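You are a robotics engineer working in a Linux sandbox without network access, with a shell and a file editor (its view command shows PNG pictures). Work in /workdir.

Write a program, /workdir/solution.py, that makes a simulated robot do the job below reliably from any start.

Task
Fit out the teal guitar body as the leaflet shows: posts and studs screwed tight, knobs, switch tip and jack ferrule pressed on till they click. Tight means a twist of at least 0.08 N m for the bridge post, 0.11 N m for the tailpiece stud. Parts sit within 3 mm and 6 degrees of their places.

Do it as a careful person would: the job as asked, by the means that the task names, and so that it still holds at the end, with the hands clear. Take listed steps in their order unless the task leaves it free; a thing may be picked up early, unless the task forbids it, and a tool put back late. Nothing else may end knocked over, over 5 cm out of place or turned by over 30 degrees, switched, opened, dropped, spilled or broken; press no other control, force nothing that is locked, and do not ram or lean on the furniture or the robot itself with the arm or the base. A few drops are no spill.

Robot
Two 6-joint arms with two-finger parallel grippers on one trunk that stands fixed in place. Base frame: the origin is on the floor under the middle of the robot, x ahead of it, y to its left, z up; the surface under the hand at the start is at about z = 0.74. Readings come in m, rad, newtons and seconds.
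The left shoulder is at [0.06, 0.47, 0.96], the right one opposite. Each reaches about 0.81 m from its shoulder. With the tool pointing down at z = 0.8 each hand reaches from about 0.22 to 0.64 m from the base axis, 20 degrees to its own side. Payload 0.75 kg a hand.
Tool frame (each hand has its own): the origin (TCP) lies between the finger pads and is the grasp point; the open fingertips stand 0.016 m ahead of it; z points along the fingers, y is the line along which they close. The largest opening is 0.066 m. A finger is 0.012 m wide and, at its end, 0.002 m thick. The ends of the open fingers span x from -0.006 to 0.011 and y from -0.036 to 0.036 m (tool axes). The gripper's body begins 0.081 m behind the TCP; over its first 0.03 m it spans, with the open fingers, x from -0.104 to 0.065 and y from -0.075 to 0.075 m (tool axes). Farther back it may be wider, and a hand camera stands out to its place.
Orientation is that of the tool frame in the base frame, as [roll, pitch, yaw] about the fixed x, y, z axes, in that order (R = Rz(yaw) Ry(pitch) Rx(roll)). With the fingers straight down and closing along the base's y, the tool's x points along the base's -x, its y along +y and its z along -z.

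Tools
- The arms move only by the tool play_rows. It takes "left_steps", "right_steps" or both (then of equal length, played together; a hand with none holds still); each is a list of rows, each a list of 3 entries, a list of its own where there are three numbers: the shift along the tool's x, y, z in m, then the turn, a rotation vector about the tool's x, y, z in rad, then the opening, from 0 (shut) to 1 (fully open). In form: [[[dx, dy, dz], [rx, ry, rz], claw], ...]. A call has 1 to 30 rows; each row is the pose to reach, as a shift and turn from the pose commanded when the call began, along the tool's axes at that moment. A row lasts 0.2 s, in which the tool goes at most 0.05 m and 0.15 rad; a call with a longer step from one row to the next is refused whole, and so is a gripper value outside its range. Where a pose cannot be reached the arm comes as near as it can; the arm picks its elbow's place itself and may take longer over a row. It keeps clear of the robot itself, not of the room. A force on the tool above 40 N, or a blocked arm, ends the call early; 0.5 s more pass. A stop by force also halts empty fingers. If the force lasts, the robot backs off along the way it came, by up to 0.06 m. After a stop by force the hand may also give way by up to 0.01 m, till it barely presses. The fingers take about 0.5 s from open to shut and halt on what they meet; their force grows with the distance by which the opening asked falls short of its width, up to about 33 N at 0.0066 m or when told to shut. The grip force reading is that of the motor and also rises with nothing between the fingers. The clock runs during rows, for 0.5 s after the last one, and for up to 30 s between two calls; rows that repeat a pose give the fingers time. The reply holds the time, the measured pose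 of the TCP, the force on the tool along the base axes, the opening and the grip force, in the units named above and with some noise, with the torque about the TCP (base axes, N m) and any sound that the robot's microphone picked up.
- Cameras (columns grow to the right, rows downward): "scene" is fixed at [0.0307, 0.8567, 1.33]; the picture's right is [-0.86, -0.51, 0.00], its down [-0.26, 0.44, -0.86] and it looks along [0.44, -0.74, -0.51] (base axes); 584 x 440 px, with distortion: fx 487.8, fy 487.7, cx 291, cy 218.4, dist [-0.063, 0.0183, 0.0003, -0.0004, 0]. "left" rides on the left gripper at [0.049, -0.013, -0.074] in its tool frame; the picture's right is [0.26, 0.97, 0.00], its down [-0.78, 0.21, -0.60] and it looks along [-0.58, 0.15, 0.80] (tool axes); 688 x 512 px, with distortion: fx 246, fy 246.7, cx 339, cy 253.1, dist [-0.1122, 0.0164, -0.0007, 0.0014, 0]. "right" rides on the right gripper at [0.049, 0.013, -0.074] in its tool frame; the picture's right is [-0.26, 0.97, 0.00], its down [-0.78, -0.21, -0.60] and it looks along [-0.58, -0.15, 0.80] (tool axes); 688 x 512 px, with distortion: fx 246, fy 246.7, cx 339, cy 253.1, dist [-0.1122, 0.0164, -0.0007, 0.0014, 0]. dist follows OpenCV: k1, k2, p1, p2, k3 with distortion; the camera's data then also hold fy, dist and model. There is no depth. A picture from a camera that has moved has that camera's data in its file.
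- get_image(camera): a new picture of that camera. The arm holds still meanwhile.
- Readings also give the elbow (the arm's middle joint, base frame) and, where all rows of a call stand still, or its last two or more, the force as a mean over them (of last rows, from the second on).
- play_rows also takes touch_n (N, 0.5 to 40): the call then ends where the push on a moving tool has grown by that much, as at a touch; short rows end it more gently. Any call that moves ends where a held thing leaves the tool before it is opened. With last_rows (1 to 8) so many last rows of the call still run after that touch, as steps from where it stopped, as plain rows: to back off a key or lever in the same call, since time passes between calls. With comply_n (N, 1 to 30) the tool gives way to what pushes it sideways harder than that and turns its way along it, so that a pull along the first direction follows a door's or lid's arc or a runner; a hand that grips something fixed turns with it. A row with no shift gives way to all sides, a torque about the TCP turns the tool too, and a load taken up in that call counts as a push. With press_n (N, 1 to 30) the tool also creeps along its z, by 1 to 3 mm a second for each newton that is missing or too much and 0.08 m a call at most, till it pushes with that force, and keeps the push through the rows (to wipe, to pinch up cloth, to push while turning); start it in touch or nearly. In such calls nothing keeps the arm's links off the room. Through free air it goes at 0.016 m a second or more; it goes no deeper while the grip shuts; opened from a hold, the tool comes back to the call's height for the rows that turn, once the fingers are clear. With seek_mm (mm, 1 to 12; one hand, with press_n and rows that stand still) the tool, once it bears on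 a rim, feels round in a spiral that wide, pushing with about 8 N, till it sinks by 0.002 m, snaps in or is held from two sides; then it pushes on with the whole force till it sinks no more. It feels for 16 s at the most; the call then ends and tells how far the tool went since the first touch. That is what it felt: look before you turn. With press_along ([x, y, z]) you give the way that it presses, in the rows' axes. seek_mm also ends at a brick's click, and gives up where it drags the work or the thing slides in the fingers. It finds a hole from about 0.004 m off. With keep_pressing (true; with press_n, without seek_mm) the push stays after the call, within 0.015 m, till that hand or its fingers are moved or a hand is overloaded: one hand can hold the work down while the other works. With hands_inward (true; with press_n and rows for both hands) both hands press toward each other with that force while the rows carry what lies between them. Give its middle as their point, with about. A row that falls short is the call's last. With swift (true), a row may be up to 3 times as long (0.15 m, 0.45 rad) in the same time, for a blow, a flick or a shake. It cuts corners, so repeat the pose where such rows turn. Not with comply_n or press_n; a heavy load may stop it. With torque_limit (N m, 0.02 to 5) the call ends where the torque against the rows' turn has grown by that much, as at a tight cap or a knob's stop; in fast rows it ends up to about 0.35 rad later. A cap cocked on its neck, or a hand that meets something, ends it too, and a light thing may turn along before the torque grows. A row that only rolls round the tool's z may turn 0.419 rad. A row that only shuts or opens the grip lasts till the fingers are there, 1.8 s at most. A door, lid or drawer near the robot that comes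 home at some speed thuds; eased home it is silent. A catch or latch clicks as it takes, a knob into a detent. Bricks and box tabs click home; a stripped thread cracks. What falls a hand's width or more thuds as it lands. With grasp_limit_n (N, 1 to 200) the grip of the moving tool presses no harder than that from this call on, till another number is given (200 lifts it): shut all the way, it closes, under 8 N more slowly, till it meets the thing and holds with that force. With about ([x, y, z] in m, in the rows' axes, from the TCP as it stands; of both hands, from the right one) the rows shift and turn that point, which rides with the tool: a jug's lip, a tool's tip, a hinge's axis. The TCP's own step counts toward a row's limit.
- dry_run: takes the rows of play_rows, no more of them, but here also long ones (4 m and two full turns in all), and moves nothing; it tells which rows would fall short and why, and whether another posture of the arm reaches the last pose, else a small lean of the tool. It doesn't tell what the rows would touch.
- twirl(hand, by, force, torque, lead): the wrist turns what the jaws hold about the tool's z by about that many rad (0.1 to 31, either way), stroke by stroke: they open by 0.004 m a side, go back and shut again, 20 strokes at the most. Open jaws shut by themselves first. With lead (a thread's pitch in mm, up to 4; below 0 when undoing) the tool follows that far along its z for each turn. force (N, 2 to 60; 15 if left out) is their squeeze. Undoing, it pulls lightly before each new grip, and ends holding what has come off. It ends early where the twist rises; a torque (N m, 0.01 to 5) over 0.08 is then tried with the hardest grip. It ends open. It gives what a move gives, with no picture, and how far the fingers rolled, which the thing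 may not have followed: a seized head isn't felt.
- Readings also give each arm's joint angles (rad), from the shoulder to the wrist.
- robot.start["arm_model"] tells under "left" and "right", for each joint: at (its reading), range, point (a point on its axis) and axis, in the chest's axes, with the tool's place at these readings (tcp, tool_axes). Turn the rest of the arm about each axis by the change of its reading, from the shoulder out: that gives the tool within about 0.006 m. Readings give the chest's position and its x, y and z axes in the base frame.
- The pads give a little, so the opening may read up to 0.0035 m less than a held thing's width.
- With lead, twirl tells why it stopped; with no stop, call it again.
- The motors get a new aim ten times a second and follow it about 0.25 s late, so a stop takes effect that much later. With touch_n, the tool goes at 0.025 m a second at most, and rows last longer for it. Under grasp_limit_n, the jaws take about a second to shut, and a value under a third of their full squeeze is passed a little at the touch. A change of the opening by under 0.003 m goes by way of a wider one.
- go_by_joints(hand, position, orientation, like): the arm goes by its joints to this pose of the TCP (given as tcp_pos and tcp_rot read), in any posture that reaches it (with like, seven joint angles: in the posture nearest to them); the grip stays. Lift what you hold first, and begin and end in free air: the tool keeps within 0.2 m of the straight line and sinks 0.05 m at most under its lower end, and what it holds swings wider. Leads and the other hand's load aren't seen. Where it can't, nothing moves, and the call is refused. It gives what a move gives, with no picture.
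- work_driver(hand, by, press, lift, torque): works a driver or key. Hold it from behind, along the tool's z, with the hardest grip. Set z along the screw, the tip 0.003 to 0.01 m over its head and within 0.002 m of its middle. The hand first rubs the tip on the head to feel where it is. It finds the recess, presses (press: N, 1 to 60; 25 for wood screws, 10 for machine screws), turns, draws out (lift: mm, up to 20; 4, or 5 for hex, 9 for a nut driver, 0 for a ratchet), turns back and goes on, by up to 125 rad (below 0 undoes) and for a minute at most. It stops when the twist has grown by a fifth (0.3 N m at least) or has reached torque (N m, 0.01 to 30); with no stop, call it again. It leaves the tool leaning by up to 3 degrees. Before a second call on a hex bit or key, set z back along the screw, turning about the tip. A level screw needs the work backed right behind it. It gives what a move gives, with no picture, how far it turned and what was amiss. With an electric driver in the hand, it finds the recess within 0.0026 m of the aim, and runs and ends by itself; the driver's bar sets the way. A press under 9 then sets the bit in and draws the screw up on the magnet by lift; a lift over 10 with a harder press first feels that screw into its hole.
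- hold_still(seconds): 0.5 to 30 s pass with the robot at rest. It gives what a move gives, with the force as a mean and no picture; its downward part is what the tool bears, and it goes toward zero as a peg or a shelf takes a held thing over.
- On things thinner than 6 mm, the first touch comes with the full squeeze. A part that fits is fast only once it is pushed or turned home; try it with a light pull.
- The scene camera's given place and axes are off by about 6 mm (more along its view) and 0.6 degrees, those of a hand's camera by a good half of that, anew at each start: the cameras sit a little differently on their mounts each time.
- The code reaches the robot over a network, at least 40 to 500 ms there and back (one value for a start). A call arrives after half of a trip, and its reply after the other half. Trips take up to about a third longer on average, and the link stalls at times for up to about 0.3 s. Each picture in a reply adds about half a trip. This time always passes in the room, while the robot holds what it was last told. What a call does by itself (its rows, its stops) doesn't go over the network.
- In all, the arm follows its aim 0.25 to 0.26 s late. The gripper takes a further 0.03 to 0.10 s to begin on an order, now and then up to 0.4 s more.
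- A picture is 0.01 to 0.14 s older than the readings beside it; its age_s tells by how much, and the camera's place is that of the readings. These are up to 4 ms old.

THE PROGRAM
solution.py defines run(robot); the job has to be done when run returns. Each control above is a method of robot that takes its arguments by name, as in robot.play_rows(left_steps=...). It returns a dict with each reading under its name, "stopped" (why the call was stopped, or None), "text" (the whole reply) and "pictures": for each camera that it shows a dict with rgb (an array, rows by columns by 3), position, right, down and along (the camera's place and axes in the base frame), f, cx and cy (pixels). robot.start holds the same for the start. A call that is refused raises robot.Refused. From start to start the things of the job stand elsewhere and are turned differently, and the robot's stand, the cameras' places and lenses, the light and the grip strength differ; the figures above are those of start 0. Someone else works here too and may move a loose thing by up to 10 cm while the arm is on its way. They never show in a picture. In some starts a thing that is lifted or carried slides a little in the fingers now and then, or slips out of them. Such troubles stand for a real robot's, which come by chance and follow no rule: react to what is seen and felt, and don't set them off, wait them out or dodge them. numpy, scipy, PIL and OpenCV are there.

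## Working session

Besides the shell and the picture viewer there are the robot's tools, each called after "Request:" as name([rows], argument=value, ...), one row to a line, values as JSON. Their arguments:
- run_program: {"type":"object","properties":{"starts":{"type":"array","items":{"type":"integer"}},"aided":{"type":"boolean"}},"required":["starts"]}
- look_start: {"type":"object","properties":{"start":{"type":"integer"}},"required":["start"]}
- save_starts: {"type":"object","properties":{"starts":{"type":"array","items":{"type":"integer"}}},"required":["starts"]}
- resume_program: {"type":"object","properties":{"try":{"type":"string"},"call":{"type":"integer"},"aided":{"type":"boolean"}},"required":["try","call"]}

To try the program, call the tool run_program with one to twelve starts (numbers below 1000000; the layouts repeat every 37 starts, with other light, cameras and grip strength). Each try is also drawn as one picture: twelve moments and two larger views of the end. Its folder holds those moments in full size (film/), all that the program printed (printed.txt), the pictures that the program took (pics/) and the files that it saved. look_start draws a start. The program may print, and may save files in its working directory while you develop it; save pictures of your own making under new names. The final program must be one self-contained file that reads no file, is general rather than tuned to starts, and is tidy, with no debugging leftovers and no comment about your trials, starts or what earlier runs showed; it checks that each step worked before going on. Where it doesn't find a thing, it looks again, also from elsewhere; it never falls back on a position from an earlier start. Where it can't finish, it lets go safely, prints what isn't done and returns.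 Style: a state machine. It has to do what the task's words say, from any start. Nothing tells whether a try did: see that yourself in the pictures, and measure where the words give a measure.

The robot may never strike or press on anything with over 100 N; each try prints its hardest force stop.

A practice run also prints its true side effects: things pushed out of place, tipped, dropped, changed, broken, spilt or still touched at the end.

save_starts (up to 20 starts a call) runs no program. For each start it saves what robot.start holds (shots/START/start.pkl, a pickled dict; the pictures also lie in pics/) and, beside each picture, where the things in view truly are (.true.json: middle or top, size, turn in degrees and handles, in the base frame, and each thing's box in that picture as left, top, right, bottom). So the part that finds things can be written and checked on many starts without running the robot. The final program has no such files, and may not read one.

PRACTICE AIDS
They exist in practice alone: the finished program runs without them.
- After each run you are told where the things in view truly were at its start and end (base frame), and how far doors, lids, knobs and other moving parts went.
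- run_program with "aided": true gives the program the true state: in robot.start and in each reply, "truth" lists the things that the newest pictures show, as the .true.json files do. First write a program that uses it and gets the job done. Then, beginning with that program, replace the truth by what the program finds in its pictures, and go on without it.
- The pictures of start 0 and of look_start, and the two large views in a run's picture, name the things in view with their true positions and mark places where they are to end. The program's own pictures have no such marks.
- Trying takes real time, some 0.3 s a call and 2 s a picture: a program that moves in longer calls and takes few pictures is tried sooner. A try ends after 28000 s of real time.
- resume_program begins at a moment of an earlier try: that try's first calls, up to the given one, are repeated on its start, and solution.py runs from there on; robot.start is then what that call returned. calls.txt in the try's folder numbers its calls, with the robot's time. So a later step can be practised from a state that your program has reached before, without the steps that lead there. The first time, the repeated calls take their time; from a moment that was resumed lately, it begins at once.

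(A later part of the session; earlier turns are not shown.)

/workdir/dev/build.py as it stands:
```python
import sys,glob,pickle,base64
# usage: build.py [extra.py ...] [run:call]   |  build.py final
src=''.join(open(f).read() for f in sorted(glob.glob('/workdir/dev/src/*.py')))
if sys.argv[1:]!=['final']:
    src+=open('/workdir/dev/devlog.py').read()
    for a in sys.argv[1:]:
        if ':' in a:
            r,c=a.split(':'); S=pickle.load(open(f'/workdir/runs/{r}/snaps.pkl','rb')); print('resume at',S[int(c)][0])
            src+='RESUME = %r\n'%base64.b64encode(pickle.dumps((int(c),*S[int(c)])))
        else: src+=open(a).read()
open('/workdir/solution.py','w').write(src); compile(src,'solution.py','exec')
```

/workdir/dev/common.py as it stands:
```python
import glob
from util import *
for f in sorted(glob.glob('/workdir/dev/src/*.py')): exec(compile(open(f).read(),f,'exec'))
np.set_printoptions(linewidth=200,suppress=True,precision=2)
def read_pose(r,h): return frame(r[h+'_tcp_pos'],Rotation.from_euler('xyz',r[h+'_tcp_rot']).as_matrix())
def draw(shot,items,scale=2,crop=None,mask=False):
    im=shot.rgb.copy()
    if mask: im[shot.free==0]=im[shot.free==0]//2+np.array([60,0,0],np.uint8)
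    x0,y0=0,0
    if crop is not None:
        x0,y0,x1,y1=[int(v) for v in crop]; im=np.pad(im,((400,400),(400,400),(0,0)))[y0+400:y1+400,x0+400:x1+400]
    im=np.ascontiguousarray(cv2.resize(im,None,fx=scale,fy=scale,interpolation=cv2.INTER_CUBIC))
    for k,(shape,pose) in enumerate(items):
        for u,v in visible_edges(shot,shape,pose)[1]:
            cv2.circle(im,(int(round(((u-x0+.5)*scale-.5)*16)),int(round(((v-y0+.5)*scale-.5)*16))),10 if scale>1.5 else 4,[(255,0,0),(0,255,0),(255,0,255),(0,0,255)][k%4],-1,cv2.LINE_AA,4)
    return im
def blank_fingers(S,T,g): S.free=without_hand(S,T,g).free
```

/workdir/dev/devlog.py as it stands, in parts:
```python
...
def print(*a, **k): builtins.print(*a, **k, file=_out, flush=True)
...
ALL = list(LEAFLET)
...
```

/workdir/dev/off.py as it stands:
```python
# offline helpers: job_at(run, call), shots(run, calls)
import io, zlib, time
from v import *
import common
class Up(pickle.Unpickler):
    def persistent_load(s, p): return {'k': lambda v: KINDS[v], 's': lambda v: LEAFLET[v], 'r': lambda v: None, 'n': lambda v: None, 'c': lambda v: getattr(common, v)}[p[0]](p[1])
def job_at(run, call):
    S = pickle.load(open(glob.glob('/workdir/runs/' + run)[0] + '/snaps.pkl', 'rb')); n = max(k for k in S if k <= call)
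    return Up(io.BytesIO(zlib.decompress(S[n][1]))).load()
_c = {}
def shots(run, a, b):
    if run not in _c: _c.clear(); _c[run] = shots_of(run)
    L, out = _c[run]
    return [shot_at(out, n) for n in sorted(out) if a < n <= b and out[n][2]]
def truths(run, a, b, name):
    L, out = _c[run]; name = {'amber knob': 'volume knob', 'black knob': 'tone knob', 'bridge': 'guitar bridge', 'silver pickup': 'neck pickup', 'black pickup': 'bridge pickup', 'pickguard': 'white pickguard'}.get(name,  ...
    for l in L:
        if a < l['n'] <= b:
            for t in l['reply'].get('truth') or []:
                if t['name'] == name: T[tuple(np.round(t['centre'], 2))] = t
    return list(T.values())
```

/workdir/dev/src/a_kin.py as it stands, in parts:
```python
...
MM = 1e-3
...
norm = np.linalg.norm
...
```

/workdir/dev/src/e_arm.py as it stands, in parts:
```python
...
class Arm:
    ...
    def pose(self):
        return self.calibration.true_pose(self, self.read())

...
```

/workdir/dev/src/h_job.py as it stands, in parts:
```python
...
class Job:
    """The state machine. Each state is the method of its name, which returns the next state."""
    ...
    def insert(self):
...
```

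```bash
cd /workdir/dev; cat > y24.py <<'E'
_sv = Job.survey
def survey(self):
    r = _sv(self)
    T = [t for l in LOG.L for t in l['reply'].get('truth') or [] if t['name'] == 'neck pickup'][0]['centre']
    keep = [11] if min(norm(np.array(T[:2]) - p) for p in ((.489, -.503), (.33, -.268))) < .02 else []
    _left = Job.steps_left
    Job.steps_left = lambda s: [x for x in _left(s) if ALL.index(x) in keep]
    return r
Job.survey = survey
Job.AREAS = np.array([(0.32, 0.26)])
E
python3 build.py y24.py; cat t13.py; cat t24.py; cat s.py
```

```text
# survey regression with the real gather
from off import *
import off
for run in sys.argv[1:]:
    shots(run,0,1); L,out=off._c[run]; ns=[n for n in sorted(out) if out[n][2] and out[n][0]['tag']=='SURVEY']; n=max(ns)
    b=job_at(run,n+1).bench; old=list(b.parts); b.parts=[]; b.fixtures=[]; o=run; t=time.time()
    for arm in b.arms:
        k=[n for n in ns if out[n][0]['args']['camera']==arm.name]; S=[shot_at(out,n) for n in k]; S=S[2:]+S[:2]
        B=out[k[-1]][2]['body']; b.calibration.state[:4]=np.r_[B[:3,3],yaw_of(B)]
        S=[s.without([apply(b.body,BODY.rim*MM)],1) for s in S]
        patch=Patch((0.22,min(0,0.66*arm.side)),(0.82,max(0.05,0.72*arm.side)))
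        for kinds in b.SIDES[arm.name]:
            b.gather(S,patch,kinds)
            if GUARD in kinds and not b.missing(GUARD): b.fixtures+=TRAY.solids(b.parts[-1].pose)
            o+=''.join(' -'+kk.name for kk in kinds if b.missing(kk))
    for p in b.parts:
        if not any(q.kind is p.kind and apart(q.pose,p.pose)<.03 for q in old): o+=' NEW %s %s'%(p.kind.name,(p.pose[:2,3]/MM).round())
    print(o,'%.0fs'%(time.time()-t),flush=True)
# rerun searches and scrutinies of logs with the present code: t24.py run[:call,call] ...
from off import *
import off,re
def show(kind,r):
    D=[]
    for f in r:
        if all(norm(apply(f.pose, kind.middle) - apply(g.pose, kind.middle)) > .01 or f.pose[:3, 2] @ g.pose[:3, 2] < .9 for g in D): D.append(f)
    return ' '.join('e%.0f/%.2f(%d,%d,%d)t%d' % (f.evidence, f.support, *(apply(f.pose, kind.middle) / MM), np.degrees(tilt_of(f.pose))) for f in D[:2])
for arg in sys.argv[1:]:
    run,_,only=arg.partition(':'); shots(run,0,1); L,out=off._c[run]; txt=open('/workdir/runs/%s/out.txt'%run).read()
    for m in re.finditer(r'   weigh#(\d+) (.*)',txt):
        n=int(m.group(1)); tag=out[n][0]['tag']
        if only and str(n) not in only.split(',') or not only and tag!='SCRUTINISE': continue
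        ns=[k for k in sorted(out) if k<=n][-3 if tag=='SCRUTINISE' else -4:]; S=[shot_at(out,k) for k in ns]; j=job_at(run,ns[0]); b=j.bench; kind=KINDS[re.findall(r'STEP \d+ (.*) #',txt[:m.start()])[-1]]
        B=out[n][2]['body']; b.calibration.state[:4]=np.r_[B[:3,3],yaw_of(B)]; P=out[n][2]['parts']; b.parts=[Part(KINDS[k],p) for k,p,_ in (P[:-1] if tag=='SCRUTINISE' else P)]
        if tag=='SEARCH': spot=np.mean([out[k][2]["T"][:2,3] for k in ns],0)-(.03,0); r=b.suspects(S,Patch(spot-.18,spot+.18),kind)
        else:
            part = Part(kind, tidied(kind, j.suspects[0].pose)); g=[f.pose for f in j.suspects if norm(apply(f.pose, kind.middle) - part.middle) < kind.radius + 10 * MM][:25]
            r=b.weigh(S,kind,g+[part.pose @ twisted(np.eye(4), np.eye(6)[4] * turn, kind.middle) for turn in HEADINGS[::2]],3.6)
        new=show(kind,r); old=m.group(2)
        if only or new.split(' ')[0]!=old.split(' ')[0]: print(run,n,tag,kind.name,'\n   old',old[:110],'\n   new',new,flush=True)
# s.py run... : one line per step
import sys,re,glob
for run in sys.argv[1:]:
  for d in sorted(glob.glob('/workdir/runs/'+run+'*')):
    print('==',d.split('/')[-1]); line='survey'; st=''; ang=0; nstir=0
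    def flush():
        global ang,nstir,line
        if nstir>3: line+='(stir%d)'%nstir
        nstir=0
    for l in open(d+'/out.txt'):
        w=l.split()
        if not w: continue
        if w[0]=='STEP': flush(); print(line); line='%s %s'%(w[1],w[-2]); ang=0; st=''
        elif l.startswith(' ') and not l.startswith('  ') and w[0].isupper():
            flush(); prev=st; st=w[0]
            c={'PLAN':'','APPROACH':'','TAKE':'','CARRY':'','SET_DOWN':' D','INSERT':' I','PRESS':'p','PUSH_HOME':' PUSH','REACH_SCREW':' R','RUN_DOWN':'','TIGHTEN':' T','VERIFY':' V','SEARCH':' S'+w[1],'SURVEY':'','SCRUTINISE':' SC','WITHDRAW':' W'}.get(st,' '+st)
            if st=='TIGHTEN' and prev=='RUN_DOWN': line+=' %.1f'%ang
            line+=c
        elif w[0]=='plan': line+=' %s%s'%(w[1][0].upper(),w[7])+('(c%s)'%w[3] if float(w[3])>12 else '')
        elif w[0]=='dest': line+='>' if w[1]=='1' else ('f' if ' 78' in l.split(']')[0][-8:] else 't')+(w[w.index('tilt')+1] if w[w.index('tilt')+1]!='0' else '')
        elif w[0]=='inspect' and w[1]=='False': line+='?'
        elif w[0].startswith('stir'): nstir+=1
        elif w[0].startswith('settled') and w[1]=='False': line+='~'
        elif w[0].startswith('roll#') and float(w[1])<0:
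            ang-=float(w[1])
            if st=='TIGHTEN': line+='%.2f'%-float(w[1])
        elif w[0].startswith('fit#') and (st=='VERIFY' or st=='APPROACH' and float(w[1])<.5): line+=('%s,' if st=='VERIFY' else '(f%s)')%w[1][2:]
        elif w[0].startswith('cal#') and st!='SURVEY':
            v=[abs(float(x)) for x in re.findall(r'-?[\d.]+',l.split('[')[1])]
            if max(v)>1.6: line+='(cal%.1f)'%max(v)
        elif w[0]=='see' and st=='SURVEY' and 'tip' in l and ' 0 ' in l: line+=' tip '+' '.join(w[5:7])
        elif w[0]=='inject': line+=' @@'
        elif w[0]=='missing': line+=' -'+w[-1]
        elif w[0].startswith('weigh') and st=='SCRUTINISE': line+=':'+(re.sub(r'\(.*\)','',w[1]) if len(w)>1 else 'no')+(('=t'+w[w.index('tilt')+1]) if 'tilt' in w else '')
        elif w[0]=='body': line+=' '+' '.join(w)
        elif w[0].startswith('!#'):
            if 'torque grew' in l: line+='!'
            elif 'snap' in l and 'stopped' not in l: line+='*'
            elif 'left the tool' in l: line+=' {SLIP%s}'%w[0][1:]
            elif 'passed its limit' in l: line+=' {F%s%s}'%(w[w.index('at')+1],w[0][1:])
            else: line+=' {'+l.strip()[1:110].replace('play_rows: ','').replace('stopped in row','row')+'}'
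        elif not l.startswith(' ') and not l.startswith('Not done'): line+=' | '+l.strip()[:150]
    print(line)
```

Request:
run_program(starts=[24,27,61,64,32,25,28,29,31,33], aided=true)

```text
start 24: the program ran to its end; ended at 210 s after 96 calls; force stops 0; side effects: none; picture: runs/030_start24/film.png
truly, at the start (base frame, m): neck pickup middle [0.489, -0.503, 0.752], turned -39.0 degrees; pickup ring middle [0.468, -0.262, 0.744], turned -89.0 degrees; bridge pickup middle [0.314, -0.335, 0.752], turned -136.0 degrees; pickup ring middle [0.715, -0.469, 0.744], turned 133.0 degrees; guitar bridge middle [0.365, -0.442, 0.746], turned -102.0 degrees; tailpiece middle [0.654, -0.236, 0.746], turned 14.0 degrees; white pickguard middle [0.562, 0.408, 0.758], turned -86.0 degrees; bridge post middle [0.384, -0.235, 0.754], turned 29.0 degrees; tailpiece stud middle [0.649, -0.362, 0.755], turned 107.0 degrees; bridge post middle [0.463, -0.431, 0.754], turned -24.0 degrees; tailpiece stud middle [0.67, -0.285, 0.749], turned -159.0 degrees; volume knob middle [0.321, 0.318, 0.747], turned 135.0 degrees; volume knob middle [0.672, 0.238, 0.747], turned 124.0 degrees; tone knob middle [0.405, 0.342, 0.747], turned 20.0 degrees; tone knob middle [0.717, 0.372, 0.747], turned -33.0 degrees; switch tip middle [0.388, 0.423, 0.749], turned -64.0 degrees
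truly, at the end (base frame, m): neck pickup middle [0.489, -0.503, 0.752], turned -39.0 degrees; pickup ring middle [0.468, -0.262, 0.744], turned -89.0 degrees; bridge pickup middle [0.314, -0.335, 0.752], turned -136.0 degrees; pickup ring middle [0.715, -0.469, 0.744], turned 133.0 degrees; guitar bridge middle [0.365, -0.442, 0.746], turned -102.0 degrees; tailpiece middle [0.654, -0.236, 0.746], turned 14.0 degrees; white pickguard middle [0.562, 0.408, 0.758], turned -86.0 degrees; switch washer middle [0.483, 0.458, 0.757], turned -86.0 degrees; tailpiece stud middle [0.649, -0.362, 0.755], turned 107.0 degrees; bridge post middle [0.463, -0.431, 0.754], turned -24.0 degrees; tailpiece stud middle [0.67, -0.285, 0.749], turned -159.0 degrees; volume knob middle [0.321, 0.318, 0.747], turned 135.0 degrees; volume knob middle [0.672, 0.238, 0.747], turned 124.0 degrees; tone knob middle [0.405, 0.342, 0.747], turned 20.0 degrees; tone knob middle [0.717, 0.372, 0.747], turned -33.0 degrees; switch tip middle [0.388, 0.423, 0.749], turned -64.0 degrees
calls 96 pics 27 sim 210 wall 493 cpu 104 mem 286 left [11]

start 27: the program ran to its end; ended at 254 s after 125 calls; force stops 0; side effects: none; picture: runs/030_start27/film.png
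truly, at the start (base frame, m): neck pickup middle [0.33, -0.268, 0.752], turned -79.0 degrees; pickup ring middle [0.463, -0.251, 0.744], turned -103.0 degrees; bridge pickup middle [0.391, -0.355, 0.752], turned 93.0 degrees; pickup ring middle [0.686, -0.371, 0.744], turned -65.0 degrees; guitar bridge middle [0.488, -0.324, 0.746], turned 73.0 degrees; tailpiece middle [0.464, -0.511, 0.746], turned -102.0 degrees; white pickguard middle [0.575, 0.384, 0.758], turned -88.0 degrees; switch washer middle [0.498, 0.437, 0.757], turned -88.0 degrees; bridge post middle [0.494, -0.39, 0.754], turned 40.0 degrees; tailpiece stud middle [0.312, -0.379, 0.755], turned -5.0 degrees; bridge post middle [0.378, -0.454, 0.754], turned -51.0 degrees; tailpiece stud middle [0.45, -0.255, 0.755], turned 153.0 degrees; volume knob middle [0.42, 0.362, 0.747], turned 154.0 degrees; volume knob middle [0.292, 0.371, 0.747], turned -167.0 degrees; tone knob middle [0.337, 0.324, 0.747], turned -146.0 degrees; tone knob middle [0.408, 0.431, 0.747], turned 171.0 degrees
truly, at the end (base frame, m): neck pickup middle [0.33, -0.268, 0.752], turned -79.0 degrees; pickup ring middle [0.463, -0.251, 0.744], turned -103.0 degrees; bridge pickup middle [0.391, -0.355, 0.752], turned 93.0 degrees; pickup ring middle [0.686, -0.371, 0.744], turned -65.0 degrees; guitar bridge middle [0.488, -0.324, 0.746], turned 73.0 degrees; tailpiece middle [0.464, -0.511, 0.746], turned -102.0 degrees; white pickguard middle [0.575, 0.384, 0.758], turned -88.0 degrees; bridge post middle [0.494, -0.39, 0.754], turned 40.0 degrees; tailpiece stud middle [0.312, -0.379, 0.755], turned -5.0 degrees; bridge post middle [0.378, -0.454, 0.754], turned -51.0 degrees; tailpiece stud middle [0.45, -0.255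, 0.755], turned 153.0 degrees; volume knob middle [0.292, 0.371, 0.747], turned -167.0 degrees; tone knob middle [0.337, 0.324, 0.747], turned -146.0 degrees; tone knob middle [0.408, 0.431, 0.747], turned 171.0 degrees; trim board middle [0.54, 0.383, 0.751], turned -88.0 degrees; stud block middle [0.573, -0.315, 0.749], turned -90.0 degrees
calls 125 pics 31 sim 254 wall 473 cpu 106 mem 289 left [11]

start 61: the program ran to its end; ended at 183 s after 83 calls; force stops 0; side effects: none; picture: runs/030_start61/film.png
truly, at the start (base frame, m): neck pickup middle [0.489, -0.503, 0.752], turned -39.0 degrees; pickup ring middle [0.468, -0.262, 0.744], turned -89.0 degrees; bridge pickup middle [0.314, -0.335, 0.752], turned -136.0 degrees; pickup ring middle [0.715, -0.469, 0.744], turned 133.0 degrees; guitar bridge middle [0.365, -0.442, 0.746], turned -102.0 degrees; tailpiece middle [0.654, -0.236, 0.746], turned 14.0 degrees; white pickguard middle [0.562, 0.408, 0.758], turned -86.0 degrees; switch washer middle [0.483, 0.458, 0.757], turned -86.0 degrees; bridge post middle [0.384, -0.235, 0.754], turned 29.0 degrees; tailpiece stud middle [0.649, -0.362, 0.755], turned 107.0 degrees; bridge post middle [0.463, -0.431, 0.754], turned -24.0 degrees; tailpiece stud middle [0.67, -0.285, 0.749], turned -159.0 degrees; volume knob middle [0.321, 0.318, 0.747], turned 135.0 degrees; volume knob middle [0.672, 0.238, 0.747], turned 124.0 degrees; tone knob middle [0.405, 0.342, 0.747], turned 20.0 degrees; tone knob middle [0.717, 0.372, 0.747], turned -33.0 degrees
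truly, at the end (base frame, m): neck pickup middle [0.489, -0.503, 0.752], turned -39.0 degrees; pickup ring middle [0.468, -0.262, 0.744], turned -89.0 degrees; bridge pickup middle [0.314, -0.335, 0.752], turned -136.0 degrees; pickup ring middle [0.715, -0.469, 0.744], turned 133.0 degrees; guitar bridge middle [0.365, -0.442, 0.746], turned -102.0 degrees; tailpiece middle [0.654, -0.236, 0.746], turned 14.0 degrees; white pickguard middle [0.562, 0.408, 0.758], turned -86.0 degrees; switch washer middle [0.483, 0.458, 0.757], turned -86.0 degrees; bridge post middle [0.384, -0.235, 0.754], turned 29.0 degrees; tailpiece stud middle [0.649, -0.362, 0.755], turned 107.0 degrees; bridge post middle [0.463, -0.431, 0.754], turned -24.0 degrees; tailpiece stud middle [0.67, -0.285, 0.749], turned -159.0 degrees; volume knob middle [0.321, 0.318, 0.747], turned 135.0 degrees; volume knob middle [0.672, 0.238, 0.747], turned 124.0 degrees; tone knob middle [0.405, 0.342, 0.747], turned 20.0 degrees; tone knob middle [0.717, 0.372, 0.747], turned -33.0 degrees
calls 83 pics 24 sim 183 wall 420 cpu 104 mem 289 left [11]

start 64: the program ran to its end; ended at 156 s after 75 calls; force stops 0; side effects: none; picture: runs/030_start64/film.png
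truly, at the start (base frame, m): neck pickup middle [0.33, -0.268, 0.752], turned -79.0 degrees; pickup ring middle [0.463, -0.251, 0.744], turned -103.0 degrees; bridge pickup middle [0.391, -0.355, 0.752], turned 93.0 degrees; pickup ring middle [0.686, -0.371, 0.744], turned -65.0 degrees; guitar bridge middle [0.488, -0.324, 0.746], turned 73.0 degrees; tailpiece middle [0.464, -0.511, 0.746], turned -102.0 degrees; white pickguard middle [0.575, 0.384, 0.758], turned -88.0 degrees; switch washer middle [0.498, 0.437, 0.757], turned -88.0 degrees; bridge post middle [0.494, -0.39, 0.754], turned 40.0 degrees; tailpiece stud middle [0.312, -0.379, 0.755], turned -5.0 degrees; bridge post middle [0.378, -0.454, 0.754], turned -51.0 degrees; tailpiece stud middle [0.45, -0.255, 0.755], turned 153.0 degrees; volume knob middle [0.42, 0.362, 0.747], turned 154.0 degrees; volume knob middle [0.292, 0.371, 0.747], turned -167.0 degrees; tone knob middle [0.337, 0.324, 0.747], turned -146.0 degrees; tone knob middle [0.408, 0.431, 0.747], turned 171.0 degrees
truly, at the end (base frame, m): neck pickup middle [0.33, -0.268, 0.752], turned -79.0 degrees; pickup ring middle [0.463, -0.251, 0.744], turned -103.0 degrees; bridge pickup middle [0.391, -0.355, 0.752], turned 93.0 degrees; pickup ring middle [0.686, -0.371, 0.744], turned -65.0 degrees; guitar bridge middle [0.488, -0.324, 0.746], turned 73.0 degrees; tailpiece middle [0.464, -0.511, 0.746], turned -102.0 degrees; white pickguard middle [0.575, 0.384, 0.758], turned -88.0 degrees; switch washer middle [0.498, 0.437, 0.757], turned -88.0 degrees; bridge post middle [0.494, -0.39, 0.754], turned 40.0 degrees; tailpiece stud middle [0.312, -0.379, 0.755], turned -5.0 degrees; bridge post middle [0.378, -0.454,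 0.754], turned -51.0 degrees; tailpiece stud middle [0.45, -0.255, 0.755], turned 153.0 degrees; volume knob middle [0.42, 0.362, 0.747], turned 154.0 degrees; volume knob middle [0.292, 0.371, 0.747], turned -167.0 degrees; tone knob middle [0.337, 0.324, 0.747], turned -146.0 degrees; tone knob middle [0.408, 0.431, 0.747], turned 171.0 degrees
calls 75 pics 20 sim 156 wall 411 cpu 65 mem 293 left []

start 32: the program ran to its end; ended at 119 s after 47 calls; force stops 0; side effects: none; picture: runs/030_start32/film.png
truly, at the start (base frame, m): neck pickup middle [0.5, -0.461, 0.752], turned -120.0 degrees; pickup ring middle [0.459, -0.248, 0.744], turned -103.0 degrees; bridge pickup middle [0.382, -0.354, 0.752], turned -3.0 degrees; pickup ring middle [0.48, -0.33, 0.744], turned -94.0 degrees; guitar bridge middle [0.393, -0.46, 0.746], turned -9.0 degrees; tailpiece middle [0.708, -0.396, 0.746], turned 8.0 degrees; white pickguard middle [0.573, 0.375, 0.758], turned -90.0 degrees; switch washer middle [0.498, 0.43, 0.757], turned -90.0 degrees; bridge post middle [0.321, -0.26, 0.754], turned 96.0 degrees; tailpiece stud middle [0.285, -0.385, 0.755], turned 172.0 degrees; bridge post middle [0.702, -0.268, 0.754], turned 147.0 degrees; tailpiece stud middle [0.319, -0.324, 0.755], turned -88.0 degrees; volume knob middle [0.363, 0.451, 0.747], turned 132.0 degrees; volume knob middle [0.401, 0.513, 0.747], turned 28.0 degrees; tone knob middle [0.408, 0.336, 0.747], turned -80.0 degrees; tone knob middle [0.306, 0.367, 0.747], turned 82.0 degrees
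truly, at the end (base frame, m): neck pickup middle [0.5, -0.461, 0.752], turned -120.0 degrees; pickup ring middle [0.459, -0.248, 0.744], turned -103.0 degrees; bridge pickup middle [0.382, -0.354, 0.752], turned -3.0 degrees; pickup ring middle [0.48, -0.33, 0.744], turned -94.0 degrees; guitar bridge middle [0.393, -0.46, 0.746], turned -9.0 degrees; tailpiece middle [0.708, -0.396, 0.746], turned 8.0 degrees; white pickguard middle [0.573, 0.375, 0.758], turned -90.0 degrees; bridge post middle [0.321, -0.26, 0.754], turned 96.0 degrees; tailpiece stud middle [0.285, -0.385, 0.755], turned 172.0 degrees; bridge post middle [0.702, -0.268, 0.754], turned 147.0 degrees; tailpiece stud middle [0.319, -0.324, 0.755], turned -88.0 degrees; trim board middle [0.538, 0.375, 0.751], turned -90.0 degrees; stud block middle [0.573, -0.315, 0.749], turned -90.0 degrees; electric guitar body middle [0.458, 0.024, 0.77], turned -90.0 degrees
calls 47 pics 16 sim 118 wall 327 cpu 62 mem 293 left []

start 25: the program ran to its end; ended at 104 s after 47 calls; force stops 0; side effects: none; picture: runs/030_start25/film.png
truly, at the start (base frame, m): neck pickup middle [0.744, -0.335, 0.752], turned 33.0 degrees; pickup ring middle [0.348, -0.288, 0.744], turned 88.0 degrees; bridge pickup middle [0.537, -0.498, 0.752], turned -63.0 degrees; pickup ring middle [0.47, -0.418, 0.744], turned -82.0 degrees; guitar bridge middle [0.334, -0.423, 0.746], turned -120.0 degrees; tailpiece middle [0.44, -0.543, 0.746], turned 179.0 degrees; white pickguard middle [0.573, 0.325, 0.758], turned -90.0 degrees; switch washer middle [0.498, 0.38, 0.757], turned -90.0 degrees; bridge post middle [0.291, -0.484, 0.754], turned 85.0 degrees; tailpiece stud middle [0.452, -0.305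, 0.755], turned 150.0 degrees; bridge post middle [0.388, -0.395, 0.75], turned 11.0 degrees; tailpiece stud middle [0.382, -0.486, 0.755], turned 40.0 degrees; volume knob middle [0.397, 0.388, 0.747], turned -96.0 degrees; volume knob middle [0.351, 0.348, 0.747], turned 70.0 degrees; tone knob middle [0.312, 0.293, 0.747], turned 2.0 degrees; tone knob middle [0.401, 0.316, 0.747], turned 50.0 degrees
truly, at the end (base frame, m): neck pickup middle [0.744, -0.335, 0.752], turned 33.0 degrees; pickup ring middle [0.348, -0.288, 0.744], turned 88.0 degrees; bridge pickup middle [0.537, -0.498, 0.752], turned -63.0 degrees; pickup ring middle [0.47, -0.418, 0.744], turned -82.0 degrees; guitar bridge middle [0.334, -0.423, 0.746], turned -120.0 degrees; tailpiece middle [0.44, -0.543, 0.746], turned 179.0 degrees; white pickguard middle [0.573, 0.325, 0.758], turned -90.0 degrees; switch washer middle [0.498, 0.38, 0.757], turned -90.0 degrees; bridge post middle [0.291, -0.484, 0.754], turned 85.0 degrees; tailpiece stud middle [0.452, -0.305, 0.755], turned 150.0 degrees; bridge post middle [0.388, -0.395, 0.75], turned 11.0 degrees; tailpiece stud middle [0.382, -0.486, 0.755], turned 40.0 degrees; volume knob middle [0.397, 0.388, 0.747], turned -96.0 degrees; volume knob middle [0.351, 0.348, 0.747], turned 70.0 degrees; tone knob middle [0.312, 0.293, 0.747], turned 2.0 degrees; tone knob middle [0.401, 0.316, 0.747], turned 50.0 degrees
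calls 47 pics 16 sim 104 wall 315 cpu 61 mem 290 left []

start 28: the program ran to its end; ended at 108 s after 47 calls; force stops 0; side effects: none; picture: runs/030_start28/film.png
truly, at the start (base frame, m): neck pickup middle [0.308, -0.155, 0.752], turned -90.0 degrees; pickup ring middle [0.56, -0.373, 0.744], turned -76.0 degrees; bridge pickup middle [0.329, -0.247, 0.752], turned 23.0 degrees; pickup ring middle [0.434, -0.176, 0.744], turned -95.0 degrees; guitar bridge middle [0.241, -0.176, 0.746], turned -8.0 degrees; tailpiece middle [0.412, -0.425, 0.746], turned -81.0 degrees; white pickguard middle [0.528, 0.477, 0.758], turned -90.0 degrees; switch washer middle [0.452, 0.532, 0.757], turned -90.0 degrees; bridge post middle [0.431, -0.241, 0.754], turned 171.0 degrees; tailpiece stud middle [0.597, -0.111, 0.755], turned 170.0 degrees; bridge post middle [0.407, -0.298, 0.754], turned 7.0 degrees; tailpiece stud middle [0.285, -0.381, 0.755], turned 167.0 degrees; volume knob middle [0.513, 0.594, 0.747], turned 146.0 degrees; volume knob middle [0.284, 0.383, 0.747], turned -65.0 degrees; tone knob middle [0.376, 0.536, 0.747], turned 81.0 degrees; tone knob middle [0.704, 0.46, 0.747], turned 70.0 degrees
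truly, at the end (base frame, m): neck pickup middle [0.308, -0.155, 0.752], turned -90.0 degrees; pickup ring middle [0.56, -0.373, 0.744], turned -76.0 degrees; bridge pickup middle [0.329, -0.247, 0.752], turned 23.0 degrees; guitar bridge middle [0.241, -0.176, 0.746], turned -8.0 degrees; tailpiece middle [0.412, -0.425, 0.746], turned -81.0 degrees; white pickguard middle [0.528, 0.477, 0.758], turned -90.0 degrees; switch washer middle [0.452, 0.532, 0.757], turned -90.0 degrees; bridge post middle [0.407, -0.298, 0.754], turned 7.0 degrees; tailpiece stud middle [0.285, -0.381, 0.755], turned 167.0 degrees; volume knob middle [0.513, 0.594, 0.747], turned 146.0 degrees; volume knob middle [0.284, 0.383, 0.747], turned -65.0 degrees; tone knob middle [0.376, 0.536, 0.747], turned 81.0 degrees; tone knob middle [0.704, 0.46, 0.747], turned 70.0 degrees; switch tip middle [0.325, 0.514, 0.749], turned -64.0 degrees; jack ferrule middle [0.344, 0.385, 0.75], turned -175.0 degrees; trim board middle [0.493, 0.477, 0.751], turned -90.0 degrees
calls 47 pics 16 sim 108 wall 323 cpu 64 mem 288 left []

start 29: the program ran to its end; ended at 114 s after 47 calls; force stops 0; side effects: none; picture: runs/030_start29/film.png
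truly, at the start (base frame, m): neck pickup middle [0.362, -0.17, 0.752], turned 93.0 degrees; pickup ring middle [0.435, -0.384, 0.744], turned 77.0 degrees; bridge pickup middle [0.721, -0.213, 0.752], turned 56.0 degrees; pickup ring middle [0.474, -0.239, 0.744], turned -98.0 degrees; guitar bridge middle [0.349, -0.27, 0.746], turned 147.0 degrees; tailpiece middle [0.525, -0.38, 0.746], turned -2.0 degrees; white pickguard middle [0.551, 0.475, 0.758], turned -87.0 degrees; switch washer middle [0.473, 0.526, 0.757], turned -87.0 degrees; bridge post middle [0.432, -0.232, 0.762], turned -76.0 degrees; tailpiece stud middle [0.445, -0.312, 0.755], turned 34.0 degrees; bridge post middle [0.289, -0.142, 0.754], turned 180.0 degrees; tailpiece stud middle [0.64, -0.218, 0.755], turned 81.0 degrees; volume knob middle [0.316, 0.438, 0.747], turned 153.0 degrees; volume knob middle [0.357, 0.549, 0.747], turned 27.0 degrees; tone knob middle [0.406, 0.404, 0.747], turned -104.0 degrees; tone knob middle [0.734, 0.387, 0.747], turned 100.0 degrees
truly, at the end (base frame, m): neck pickup middle [0.362, -0.17, 0.752], turned 93.0 degrees; pickup ring middle [0.435, -0.384, 0.744], turned 77.0 degrees; bridge pickup middle [0.721, -0.213, 0.752], turned 56.0 degrees; pickup ring middle [0.474, -0.239, 0.744], turned -98.0 degrees; guitar bridge middle [0.349, -0.27, 0.746], turned 147.0 degrees; tailpiece middle [0.525, -0.38, 0.746], turned -2.0 degrees; white pickguard middle [0.551, 0.475, 0.758], turned -87.0 degrees; switch washer middle [0.473, 0.526, 0.757], turned -87.0 degrees; bridge post middle [0.432, -0.232, 0.762], turned -76.0 degrees; tailpiece stud middle [0.445, -0.312, 0.755], turned 34.0 degrees; bridge post middle [0.289, -0.142, 0.754], turned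 180.0 degrees; tailpiece stud middle [0.64, -0.218, 0.755], turned 81.0 degrees; volume knob middle [0.316, 0.438, 0.747], turned 153.0 degrees; volume knob middle [0.357, 0.549, 0.747], turned 27.0 degrees; tone knob middle [0.406, 0.404, 0.747], turned -104.0 degrees; tone knob middle [0.734, 0.387, 0.747], turned 100.0 degrees
calls 47 pics 16 sim 114 wall 310 cpu 63 mem 293 left []

start 31: the program ran to its end; ended at 106 s after 47 calls; force stops 0; side effects: none; picture: runs/030_start31/film.png
truly, at the start (base frame, m): neck pickup middle [0.733, -0.288, 0.752], turned 33.0 degrees; pickup ring middle [0.44, -0.424, 0.744], turned 10.0 degrees; bridge pickup middle [0.331, -0.327, 0.752], turned -83.0 degrees; pickup ring middle [0.339, -0.251, 0.744], turned -111.0 degrees; guitar bridge middle [0.338, -0.414, 0.746], turned 164.0 degrees; tailpiece middle [0.685, -0.441, 0.746], turned -132.0 degrees; white pickguard middle [0.528, 0.361, 0.758], turned -100.0 degrees; switch washer middle [0.464, 0.428, 0.757], turned -100.0 degrees; bridge post middle [0.449, -0.336, 0.75], turned -159.0 degrees; tailpiece stud middle [0.497, -0.227, 0.755], turned -169.0 degrees; bridge post middle [0.426, -0.247, 0.754], turned 124.0 degrees; tailpiece stud middle [0.421, -0.297, 0.755], turned -67.0 degrees; volume knob middle [0.616, 0.528, 0.747], turned 3.0 degrees; volume knob middle [0.617, 0.296, 0.747], turned 71.0 degrees; tone knob middle [0.318, 0.425, 0.747], turned 77.0 degrees; tone knob middle [0.475, 0.543, 0.747], turned -176.0 degrees
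truly, at the end (base frame, m): neck pickup middle [0.733, -0.288, 0.752], turned 33.0 degrees; pickup ring middle [0.44, -0.424, 0.744], turned 10.0 degrees; bridge pickup middle [0.331, -0.327, 0.752], turned -83.0 degrees; pickup ring middle [0.339, -0.251, 0.744], turned -111.0 degrees; guitar bridge middle [0.338, -0.414, 0.746], turned 164.0 degrees; tailpiece middle [0.685, -0.441, 0.746], turned -132.0 degrees; white pickguard middle [0.528, 0.361, 0.758], turned -100.0 degrees; switch washer middle [0.464, 0.428, 0.757], turned -100.0 degrees; bridge post middle [0.449, -0.336, 0.75], turned -159.0 degrees; tailpiece stud middle [0.497, -0.227, 0.755], turned -169.0 degrees; bridge post middle [0.426, -0.247, 0.754], turned 124.0 degrees; tailpiece stud middle [0.421, -0.297, 0.755], turned -67.0 degrees; volume knob middle [0.616, 0.528, 0.747], turned 3.0 degrees; volume knob middle [0.617, 0.296, 0.747], turned 71.0 degrees; tone knob middle [0.318, 0.425, 0.747], turned 77.0 degrees; tone knob middle [0.475, 0.543, 0.747], turned -176.0 degrees
calls 47 pics 16 sim 106 wall 322 cpu 64 mem 288 left []

start 33: the program ran to its end; ended at 112 s after 47 calls; force stops 0; side effects: none; picture: runs/030_start33/film.png
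truly, at the start (base frame, m): neck pickup middle [0.323, -0.195, 0.752], turned -82.0 degrees; pickup ring middle [0.686, -0.275, 0.744], turned 38.0 degrees; bridge pickup middle [0.447, -0.457, 0.752], turned -135.0 degrees; pickup ring middle [0.366, -0.343, 0.744], turned -177.0 degrees; guitar bridge middle [0.291, -0.338, 0.746], turned 3.0 degrees; tailpiece middle [0.604, -0.406, 0.746], turned 61.0 degrees; white pickguard middle [0.573, 0.425, 0.758], turned -90.0 degrees; switch washer middle [0.498, 0.48, 0.757], turned -90.0 degrees; bridge post middle [0.401, -0.183, 0.754], turned -154.0 degrees; tailpiece stud middle [0.402, -0.233, 0.755], turned 33.0 degrees; bridge post middle [0.43, -0.35, 0.754], turned 134.0 degrees; tailpiece stud middle [0.284, -0.256, 0.755], turned 94.0 degrees; volume knob middle [0.424, 0.569, 0.747], turned -128.0 degrees; volume knob middle [0.306, 0.338, 0.747], turned 85.0 degrees; tone knob middle [0.437, 0.403, 0.747], turned -15.0 degrees; tone knob middle [0.363, 0.577, 0.747], turned -15.0 degrees
truly, at the end (base frame, m): neck pickup middle [0.323, -0.195, 0.752], turned -82.0 degrees; pickup ring middle [0.686, -0.275, 0.744], turned 38.0 degrees; bridge pickup middle [0.447, -0.457, 0.752], turned -135.0 degrees; pickup ring middle [0.366, -0.343, 0.744], turned -177.0 degrees; guitar bridge middle [0.291, -0.338, 0.746], turned 3.0 degrees; tailpiece middle [0.604, -0.406, 0.746], turned 61.0 degrees; white pickguard middle [0.573, 0.425, 0.758], turned -90.0 degrees; switch washer middle [0.498, 0.48, 0.757], turned -90.0 degrees; bridge post middle [0.401, -0.183, 0.754], turned -154.0 degrees; tailpiece stud middle [0.402, -0.233, 0.755], turned 33.0 degrees; bridge post middle [0.43, -0.35, 0.754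], turned 134.0 degrees; tailpiece stud middle [0.284, -0.256, 0.755], turned 94.0 degrees; volume knob middle [0.424, 0.569, 0.747], turned -128.0 degrees; volume knob middle [0.306, 0.338, 0.747], turned 85.0 degrees; tone knob middle [0.437, 0.403, 0.747], turned -15.0 degrees; tone knob middle [0.363, 0.577, 0.747], turned -15.0 degrees
calls 47 pics 16 sim 112 wall 280 cpu 61 mem 289 left []
```

```bash
cd /workdir/dev; python3 s.py 030; sed -n '/STEP/,$p' ../runs/030_start27/out.txt | cut -c1-200; echo; sed -n '/STEP/,$p' ../runs/030_start64/out.txt | cut -c1-200
```

```text
== 030_start24
survey -ferrule -stud body [464. 75. 785. -90.2]
11 #46 S#46 SC:no S#78 S#95 | No jack ferrule was found. W | calls 96 pics 27 sim 210 wall 493 cpu 104 mem 286 left [11]
== 030_start25
survey -post body [464.2 29.8 785. -89.9] W | calls 47 pics 16 sim 104 wall 315 cpu 61 mem 290 left []
== 030_start27
survey -stud body [464.5 78.4 785. -89.9]
11 #46 L40 S#63 SC:no S#93 SC:no S#123 | No jack ferrule was found. W | calls 125 pics 31 sim 254 wall 473 cpu 106 mem 289 left [11]
== 030_start28
survey body [413.5 173.8 785. -90.1] W | calls 47 pics 16 sim 108 wall 323 cpu 64 mem 288 left []
== 030_start29
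survey body [459. 178.1 785. -90. ] W | calls 47 pics 16 sim 114 wall 310 cpu 63 mem 293 left []
== 030_start31
survey -post -stud body [467.3 77.1 785. -90.1] W | calls 47 pics 16 sim 106 wall 322 cpu 64 mem 288 left []
== 030_start32
survey -tip body [465. 81.5 785. -89.4] W | calls 47 pics 16 sim 118 wall 327 cpu 62 mem 293 left []
== 030_start33
survey body [464. 126.2 785. -90.3] W | calls 47 pics 16 sim 112 wall 280 cpu 61 mem 289 left []
== 030_start61
survey -ferrule -stud body [464.5 74.8 785. -90.2]
11 #46 S#46 S#65 S#82 | No jack ferrule was found. W | calls 83 pics 24 sim 183 wall 420 cpu 104 mem 289 left [11]
== 030_start64
survey -stud body [464.6 78.6 785. -89.8]
11 #46 L40>> I*(stir4)p V83,84, W | calls 75 pics 20 sim 156 wall 411 cpu 65 mem 293 left []
STEP 11 jack ferrule #46 t79
 PLAN #46 t79
   plan left cost 6.3 gcost 0.0 lean 40 seats 1 [ 1.9 -0.5 19.1] places 18 width 20
 APPROACH #47 t112
    travel#48 [ 2.8 -0.8  4.2] gap 44.1
   fit#49 0.73 [-3.4  0.4  1.7 -0.  -0.3  0. ]
 TAKE #49 t116
    travel#50 [-1.5  0.3 -2.4] gap 31.2
    sink[9.] [ 1.2 -0.  11.3  0.1] F [ 2 -1  2]
    sink[4.] [ 0.7 -0.   6.   0. ] F [ 3 -1  3]
    sink[0.2] [-2.9 -0.4 -3.3 -0.1] F [-14   2   3]
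    sink[4.] [-1.  -0.3  0.9 -0.2] F [-10   1   3]
    sink[0.2] [-1.4 -0.1 -2.8 -0.2] F [-13   2   3]
    sink[4.] [0.8 0.1 5.2 0.1] F [-11   1   3]
    sink[0.2] [0.4 0.5 2.2 0.1] F [-8  0  3]
    sink[0.2] [0.1 0.5 0.5 0.1] F [-7  1  2]
    settled#60 True
    gap 0.0 22.8
 SEARCH #63 t139
   cal#68 [ 0.2 -0.2  0.8]
   weigh#80 e4/0.49(849,334,744)t7 
 SCRUTINISE #80 t157
   weigh#93  
 SEARCH #93 t193
   cal#98 [-0.4 -0.2  0.2]
   cal#106 [-0.3  0.2  0.4]
   cal#110 [ 0.1 -0.4  0.2]
   weigh#110 e7/0.56(336,321,762)t155 
 SCRUTINISE #110 t213
   cal#119 [ 0.3 -0.2 -0.2]
   weigh#123  
 SEARCH #123 t249
No jack ferrule was found.
 WITHDRAW #123 t249
Not done: the jack ferrule.
calls 125 pics 31 sim 254 wall 473 cpu 106 mem 289 left [11]

STEP 11 jack ferrule #46 t75
 PLAN #46 t75
   plan left cost 6.3 gcost 0.0 lean 40 seats 1 [ 1.9 -0.5 19.1] places 18 width 20
 APPROACH #47 t107
    travel#48 [1.8 0.5 0.4] gap 43.9
   fit#49 0.72 [-1.6  0.1  1.6  0.  -0.3 -0. ]
 TAKE #49 t112
    sink[9.] [-1.4 -1.1  8.1 -0.2] F [-8  2  2]
    sink[4.] [-1.   0.3  2.5  0.1] F [-7  1  3]
    sink[0.2] [-1.4  0.1 -1.7  0.1] F [-12   2   3]
    sink[4.] [ 0.6  0.   3.6 -0.1] F [-15   3   3]
    sink[0.2] [ 1.2 -0.4  3.1 -0.2] F [-4  0  2]
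    sink[0.2] [-0.3  0.1 -0.9  0. ] F [-6  1  3]
    settled#56 True
    gap 17.4 32.8
 CARRY #57 t122
   dest 1 [414.1 212.4 773.5] tilt 0 lean 40 cost 3.1 stretch 0.370
    travel#58 [-1.4  1.4 -1.4] gap 17.4
   cal#59 [-1.4 -0.2 -0.8]
   fit#59 0.72 [ 0.5  0.5 -0.7  0.1  5.  -1.3]
   inspect True [-1.6  0.4  1.  -0.2  4.8  2.1]
   dest 1 [414.1 212.4 773.5] tilt 0 lean 44 cost 3.9 stretch 0.409
    travel#61 [-1.2  0.7 -1.5] gap 17.4
   cal#62 [-0.  -0.4 -0.1]
   fit#62 0.87 [-0.6 -3.8 -1.1 -1.   0.3  0.1]
   inspect True [-1.8  0.4  3.5 -0.  -1.1  0.2]
 INSERT #62 t135
    sink[5.] [ 1.  -1.8  5.1 -0.1] F [2 0 1]
    sink[2.] [-0.3 -0.6  3.1 -0. ] F [0 0 2]
    stir[ 0.  -2.7  1.1  1. ] [-0.5 -1.3 -1.2  0.1] F [-2  0  8]
    stir[-2.2 -2.7  1.9  2. ] [-0.6 -1.7 -3.8 -0.2] F [ 0 -2  4]
    stir[-3.8 -8.8  1.1  2.5] [ -0.5  -0.3 -10.   -0.3] F [-1 -1  2]
   !#68 play_rows: heard: snap
    stir[-10.  -11.8   1.1   2.5] [ -0.3  -1.  -12.8  -0.3] F [-1 -1  4]
 PRESS #68 t146
 VERIFY #71 t150
   cal#73 [ 0.1 -0.6  0.3]
   fit#73 0.83 [-0.1  0.1 -0.  -0.9  0.1 -0. ]
   fit#73 0.84 [-0.1 -0.3 -0.2 -1.3  0.  -0. ]
 WITHDRAW #73 t151
calls 75 pics 20 sim 156 wall 411 cpu 65 mem 293 left []
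```

```bash
cd /workdir/dev; for s in 24 61; do sed -n '/STEP/,$p' ../runs/030_start$s/out.txt | cut -c1-200; done; cat > /tmp/q.py <<'E'
import sys; sys.path.insert(0,'/workdir/dev')
from off import *
import off
for run in ['030_start24','030_start61','030_start27','030_start64']:
    shots(run,0,1); L,out=off._c[run]
    print(run, truths(run,0,999,'jack ferrule'))
    j=job_at(run,48)
    for p in j.bench.parts:
        if p.pose[1,3]>0: print('   ',p.kind.name,p.pose[:3,3]/MM)
E
python3 /tmp/q.py
```

```text
STEP 11 jack ferrule #46 t80
 PLAN #46 t80
 SEARCH #46 t80
   cal#53 [0.6 0.  0.7]
   weigh#65 e4/0.48(422,357,767)t158 
 SCRUTINISE #65 t132
   cal#70 [-0.1  0.5 -0.1]
   cal#74 [-0.3  0.1 -0.3]
   weigh#78  
 SEARCH #78 t169
   cal#83 [ 0.  -0.6  0.2]
   cal#91 [ 0.  -0.   0.5]
   cal#95 [-0.1 -0.2  0.1]
   weigh#95  
 SEARCH #95 t188
No jack ferrule was found.
 WITHDRAW #95 t188
Not done: the jack ferrule.
calls 96 pics 27 sim 210 wall 493 cpu 104 mem 286 left [11]
STEP 11 jack ferrule #46 t75
 PLAN #46 t75
 SEARCH #46 t75
   cal#53 [ 0.2  0.1 -0.1]
   weigh#65  
 SEARCH #65 t124
   cal#70 [-0.3 -0.2 -0.2]
   cal#78 [ 0.1 -0.   0.5]
   cal#82 [ 0.1 -0.1 -0. ]
   weigh#82  
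 SEARCH #82 t161
No jack ferrule was found.
 WITHDRAW #82 t161
Not done: the jack ferrule.
calls 83 pics 24 sim 183 wall 420 cpu 104 mem 289 left [11]
030_start24 [{'name': 'jack ferrule', 'centre': [0.422, 0.355, 0.75], 'size': [0.02, 0.02, 0.02], 'yaw': 109.0, 'tilt': 180, 'foot_top_z': [0.74, 0.76]}]
    pickguard [564.02 404.26 757.03]
    switch washer [484.92 454.64 756.67]
    amber knob [673.63 233.49 741.13]
    black knob [406.56 339.67 740.19]
    amber knob [322.41 315.97 740.74]
    black knob [719.34 367.47 740.8 ]
    switch tip [427.75 351.38 739.94]
030_start61 []
    pickguard [564.66 404.28 757.25]
    switch washer [485.69 454.5  757.1 ]
    amber knob [675.17 232.15 739.08]
    black knob [719.08 367.67 741.06]
    black knob [407.56 339.13 738.85]
    amber knob [323.51 316.09 740.49]
    switch tip [426.53 352.28 740.41]
030_start27 []
    pickguard [576.06 385.17 756.88]
    switch washer [498.38 437.42 756.33]
    amber knob [420.66 362.1  740.52]
    black knob [337.9  323.68 741.24]
    black knob [408.31 431.21 740.5 ]
    amber knob [291.84 370.92 741.37]
    jack ferrule [763.3  351.66 739.86]
    switch tip [660.25 290.98 740.14]
030_start64 [{'name': 'jack ferrule', 'centre': [0.764, 0.351, 0.75], 'size': [0.02, 0.02, 0.02], 'yaw': 7.0, 'tilt': 6, 'foot_top_z': [0.739, 0.762]}, {'name': 'jack ferrule', 'centre': [0.418, 0.212, 0.803], 'size': [0.02, 0.02, 0.02], 'yaw': 37.0, 'tilt': 4, 'foot_top_z': [0.792, 0.814]}, {'name': 'jack ferrule', 'centre': [0.413, 0.213, 0.798], 'size': [0.02, 0.02, 0.02], 'yaw': -82.0, 'tilt': 1, 'foot_top_z': [0.787, 0.808]}, {'name': 'jack ferrule', 'centre': [0.413, 0.212, 0.791], 'size': [0.02, 0.02, 0.02], 'yaw': -82.0, 'tilt': 5, 'foot_top_z': [0.78, 0.802]}, {'name': 'jack ferrule', 'centre': [0.413, 0.212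, 0.782], 'size': [0.02, 0.02, 0.02], 'yaw': -81.0, 'tilt': 0, 'foot_top_z': [0.772, 0.792]}]
    pickguard [575.54 385.26 757.12]
    switch washer [497.85 437.32 756.9 ]
    amber knob [420.41 362.53 741.11]
    black knob [408.17 431.73 740.12]
    amber knob [291.97 370.85 741.49]
    black knob [337.94 323.87 741.69]
    jack ferrule [762.09 351.86 740.5 ]
    switch tip [660.77 290.69 739.79]
```

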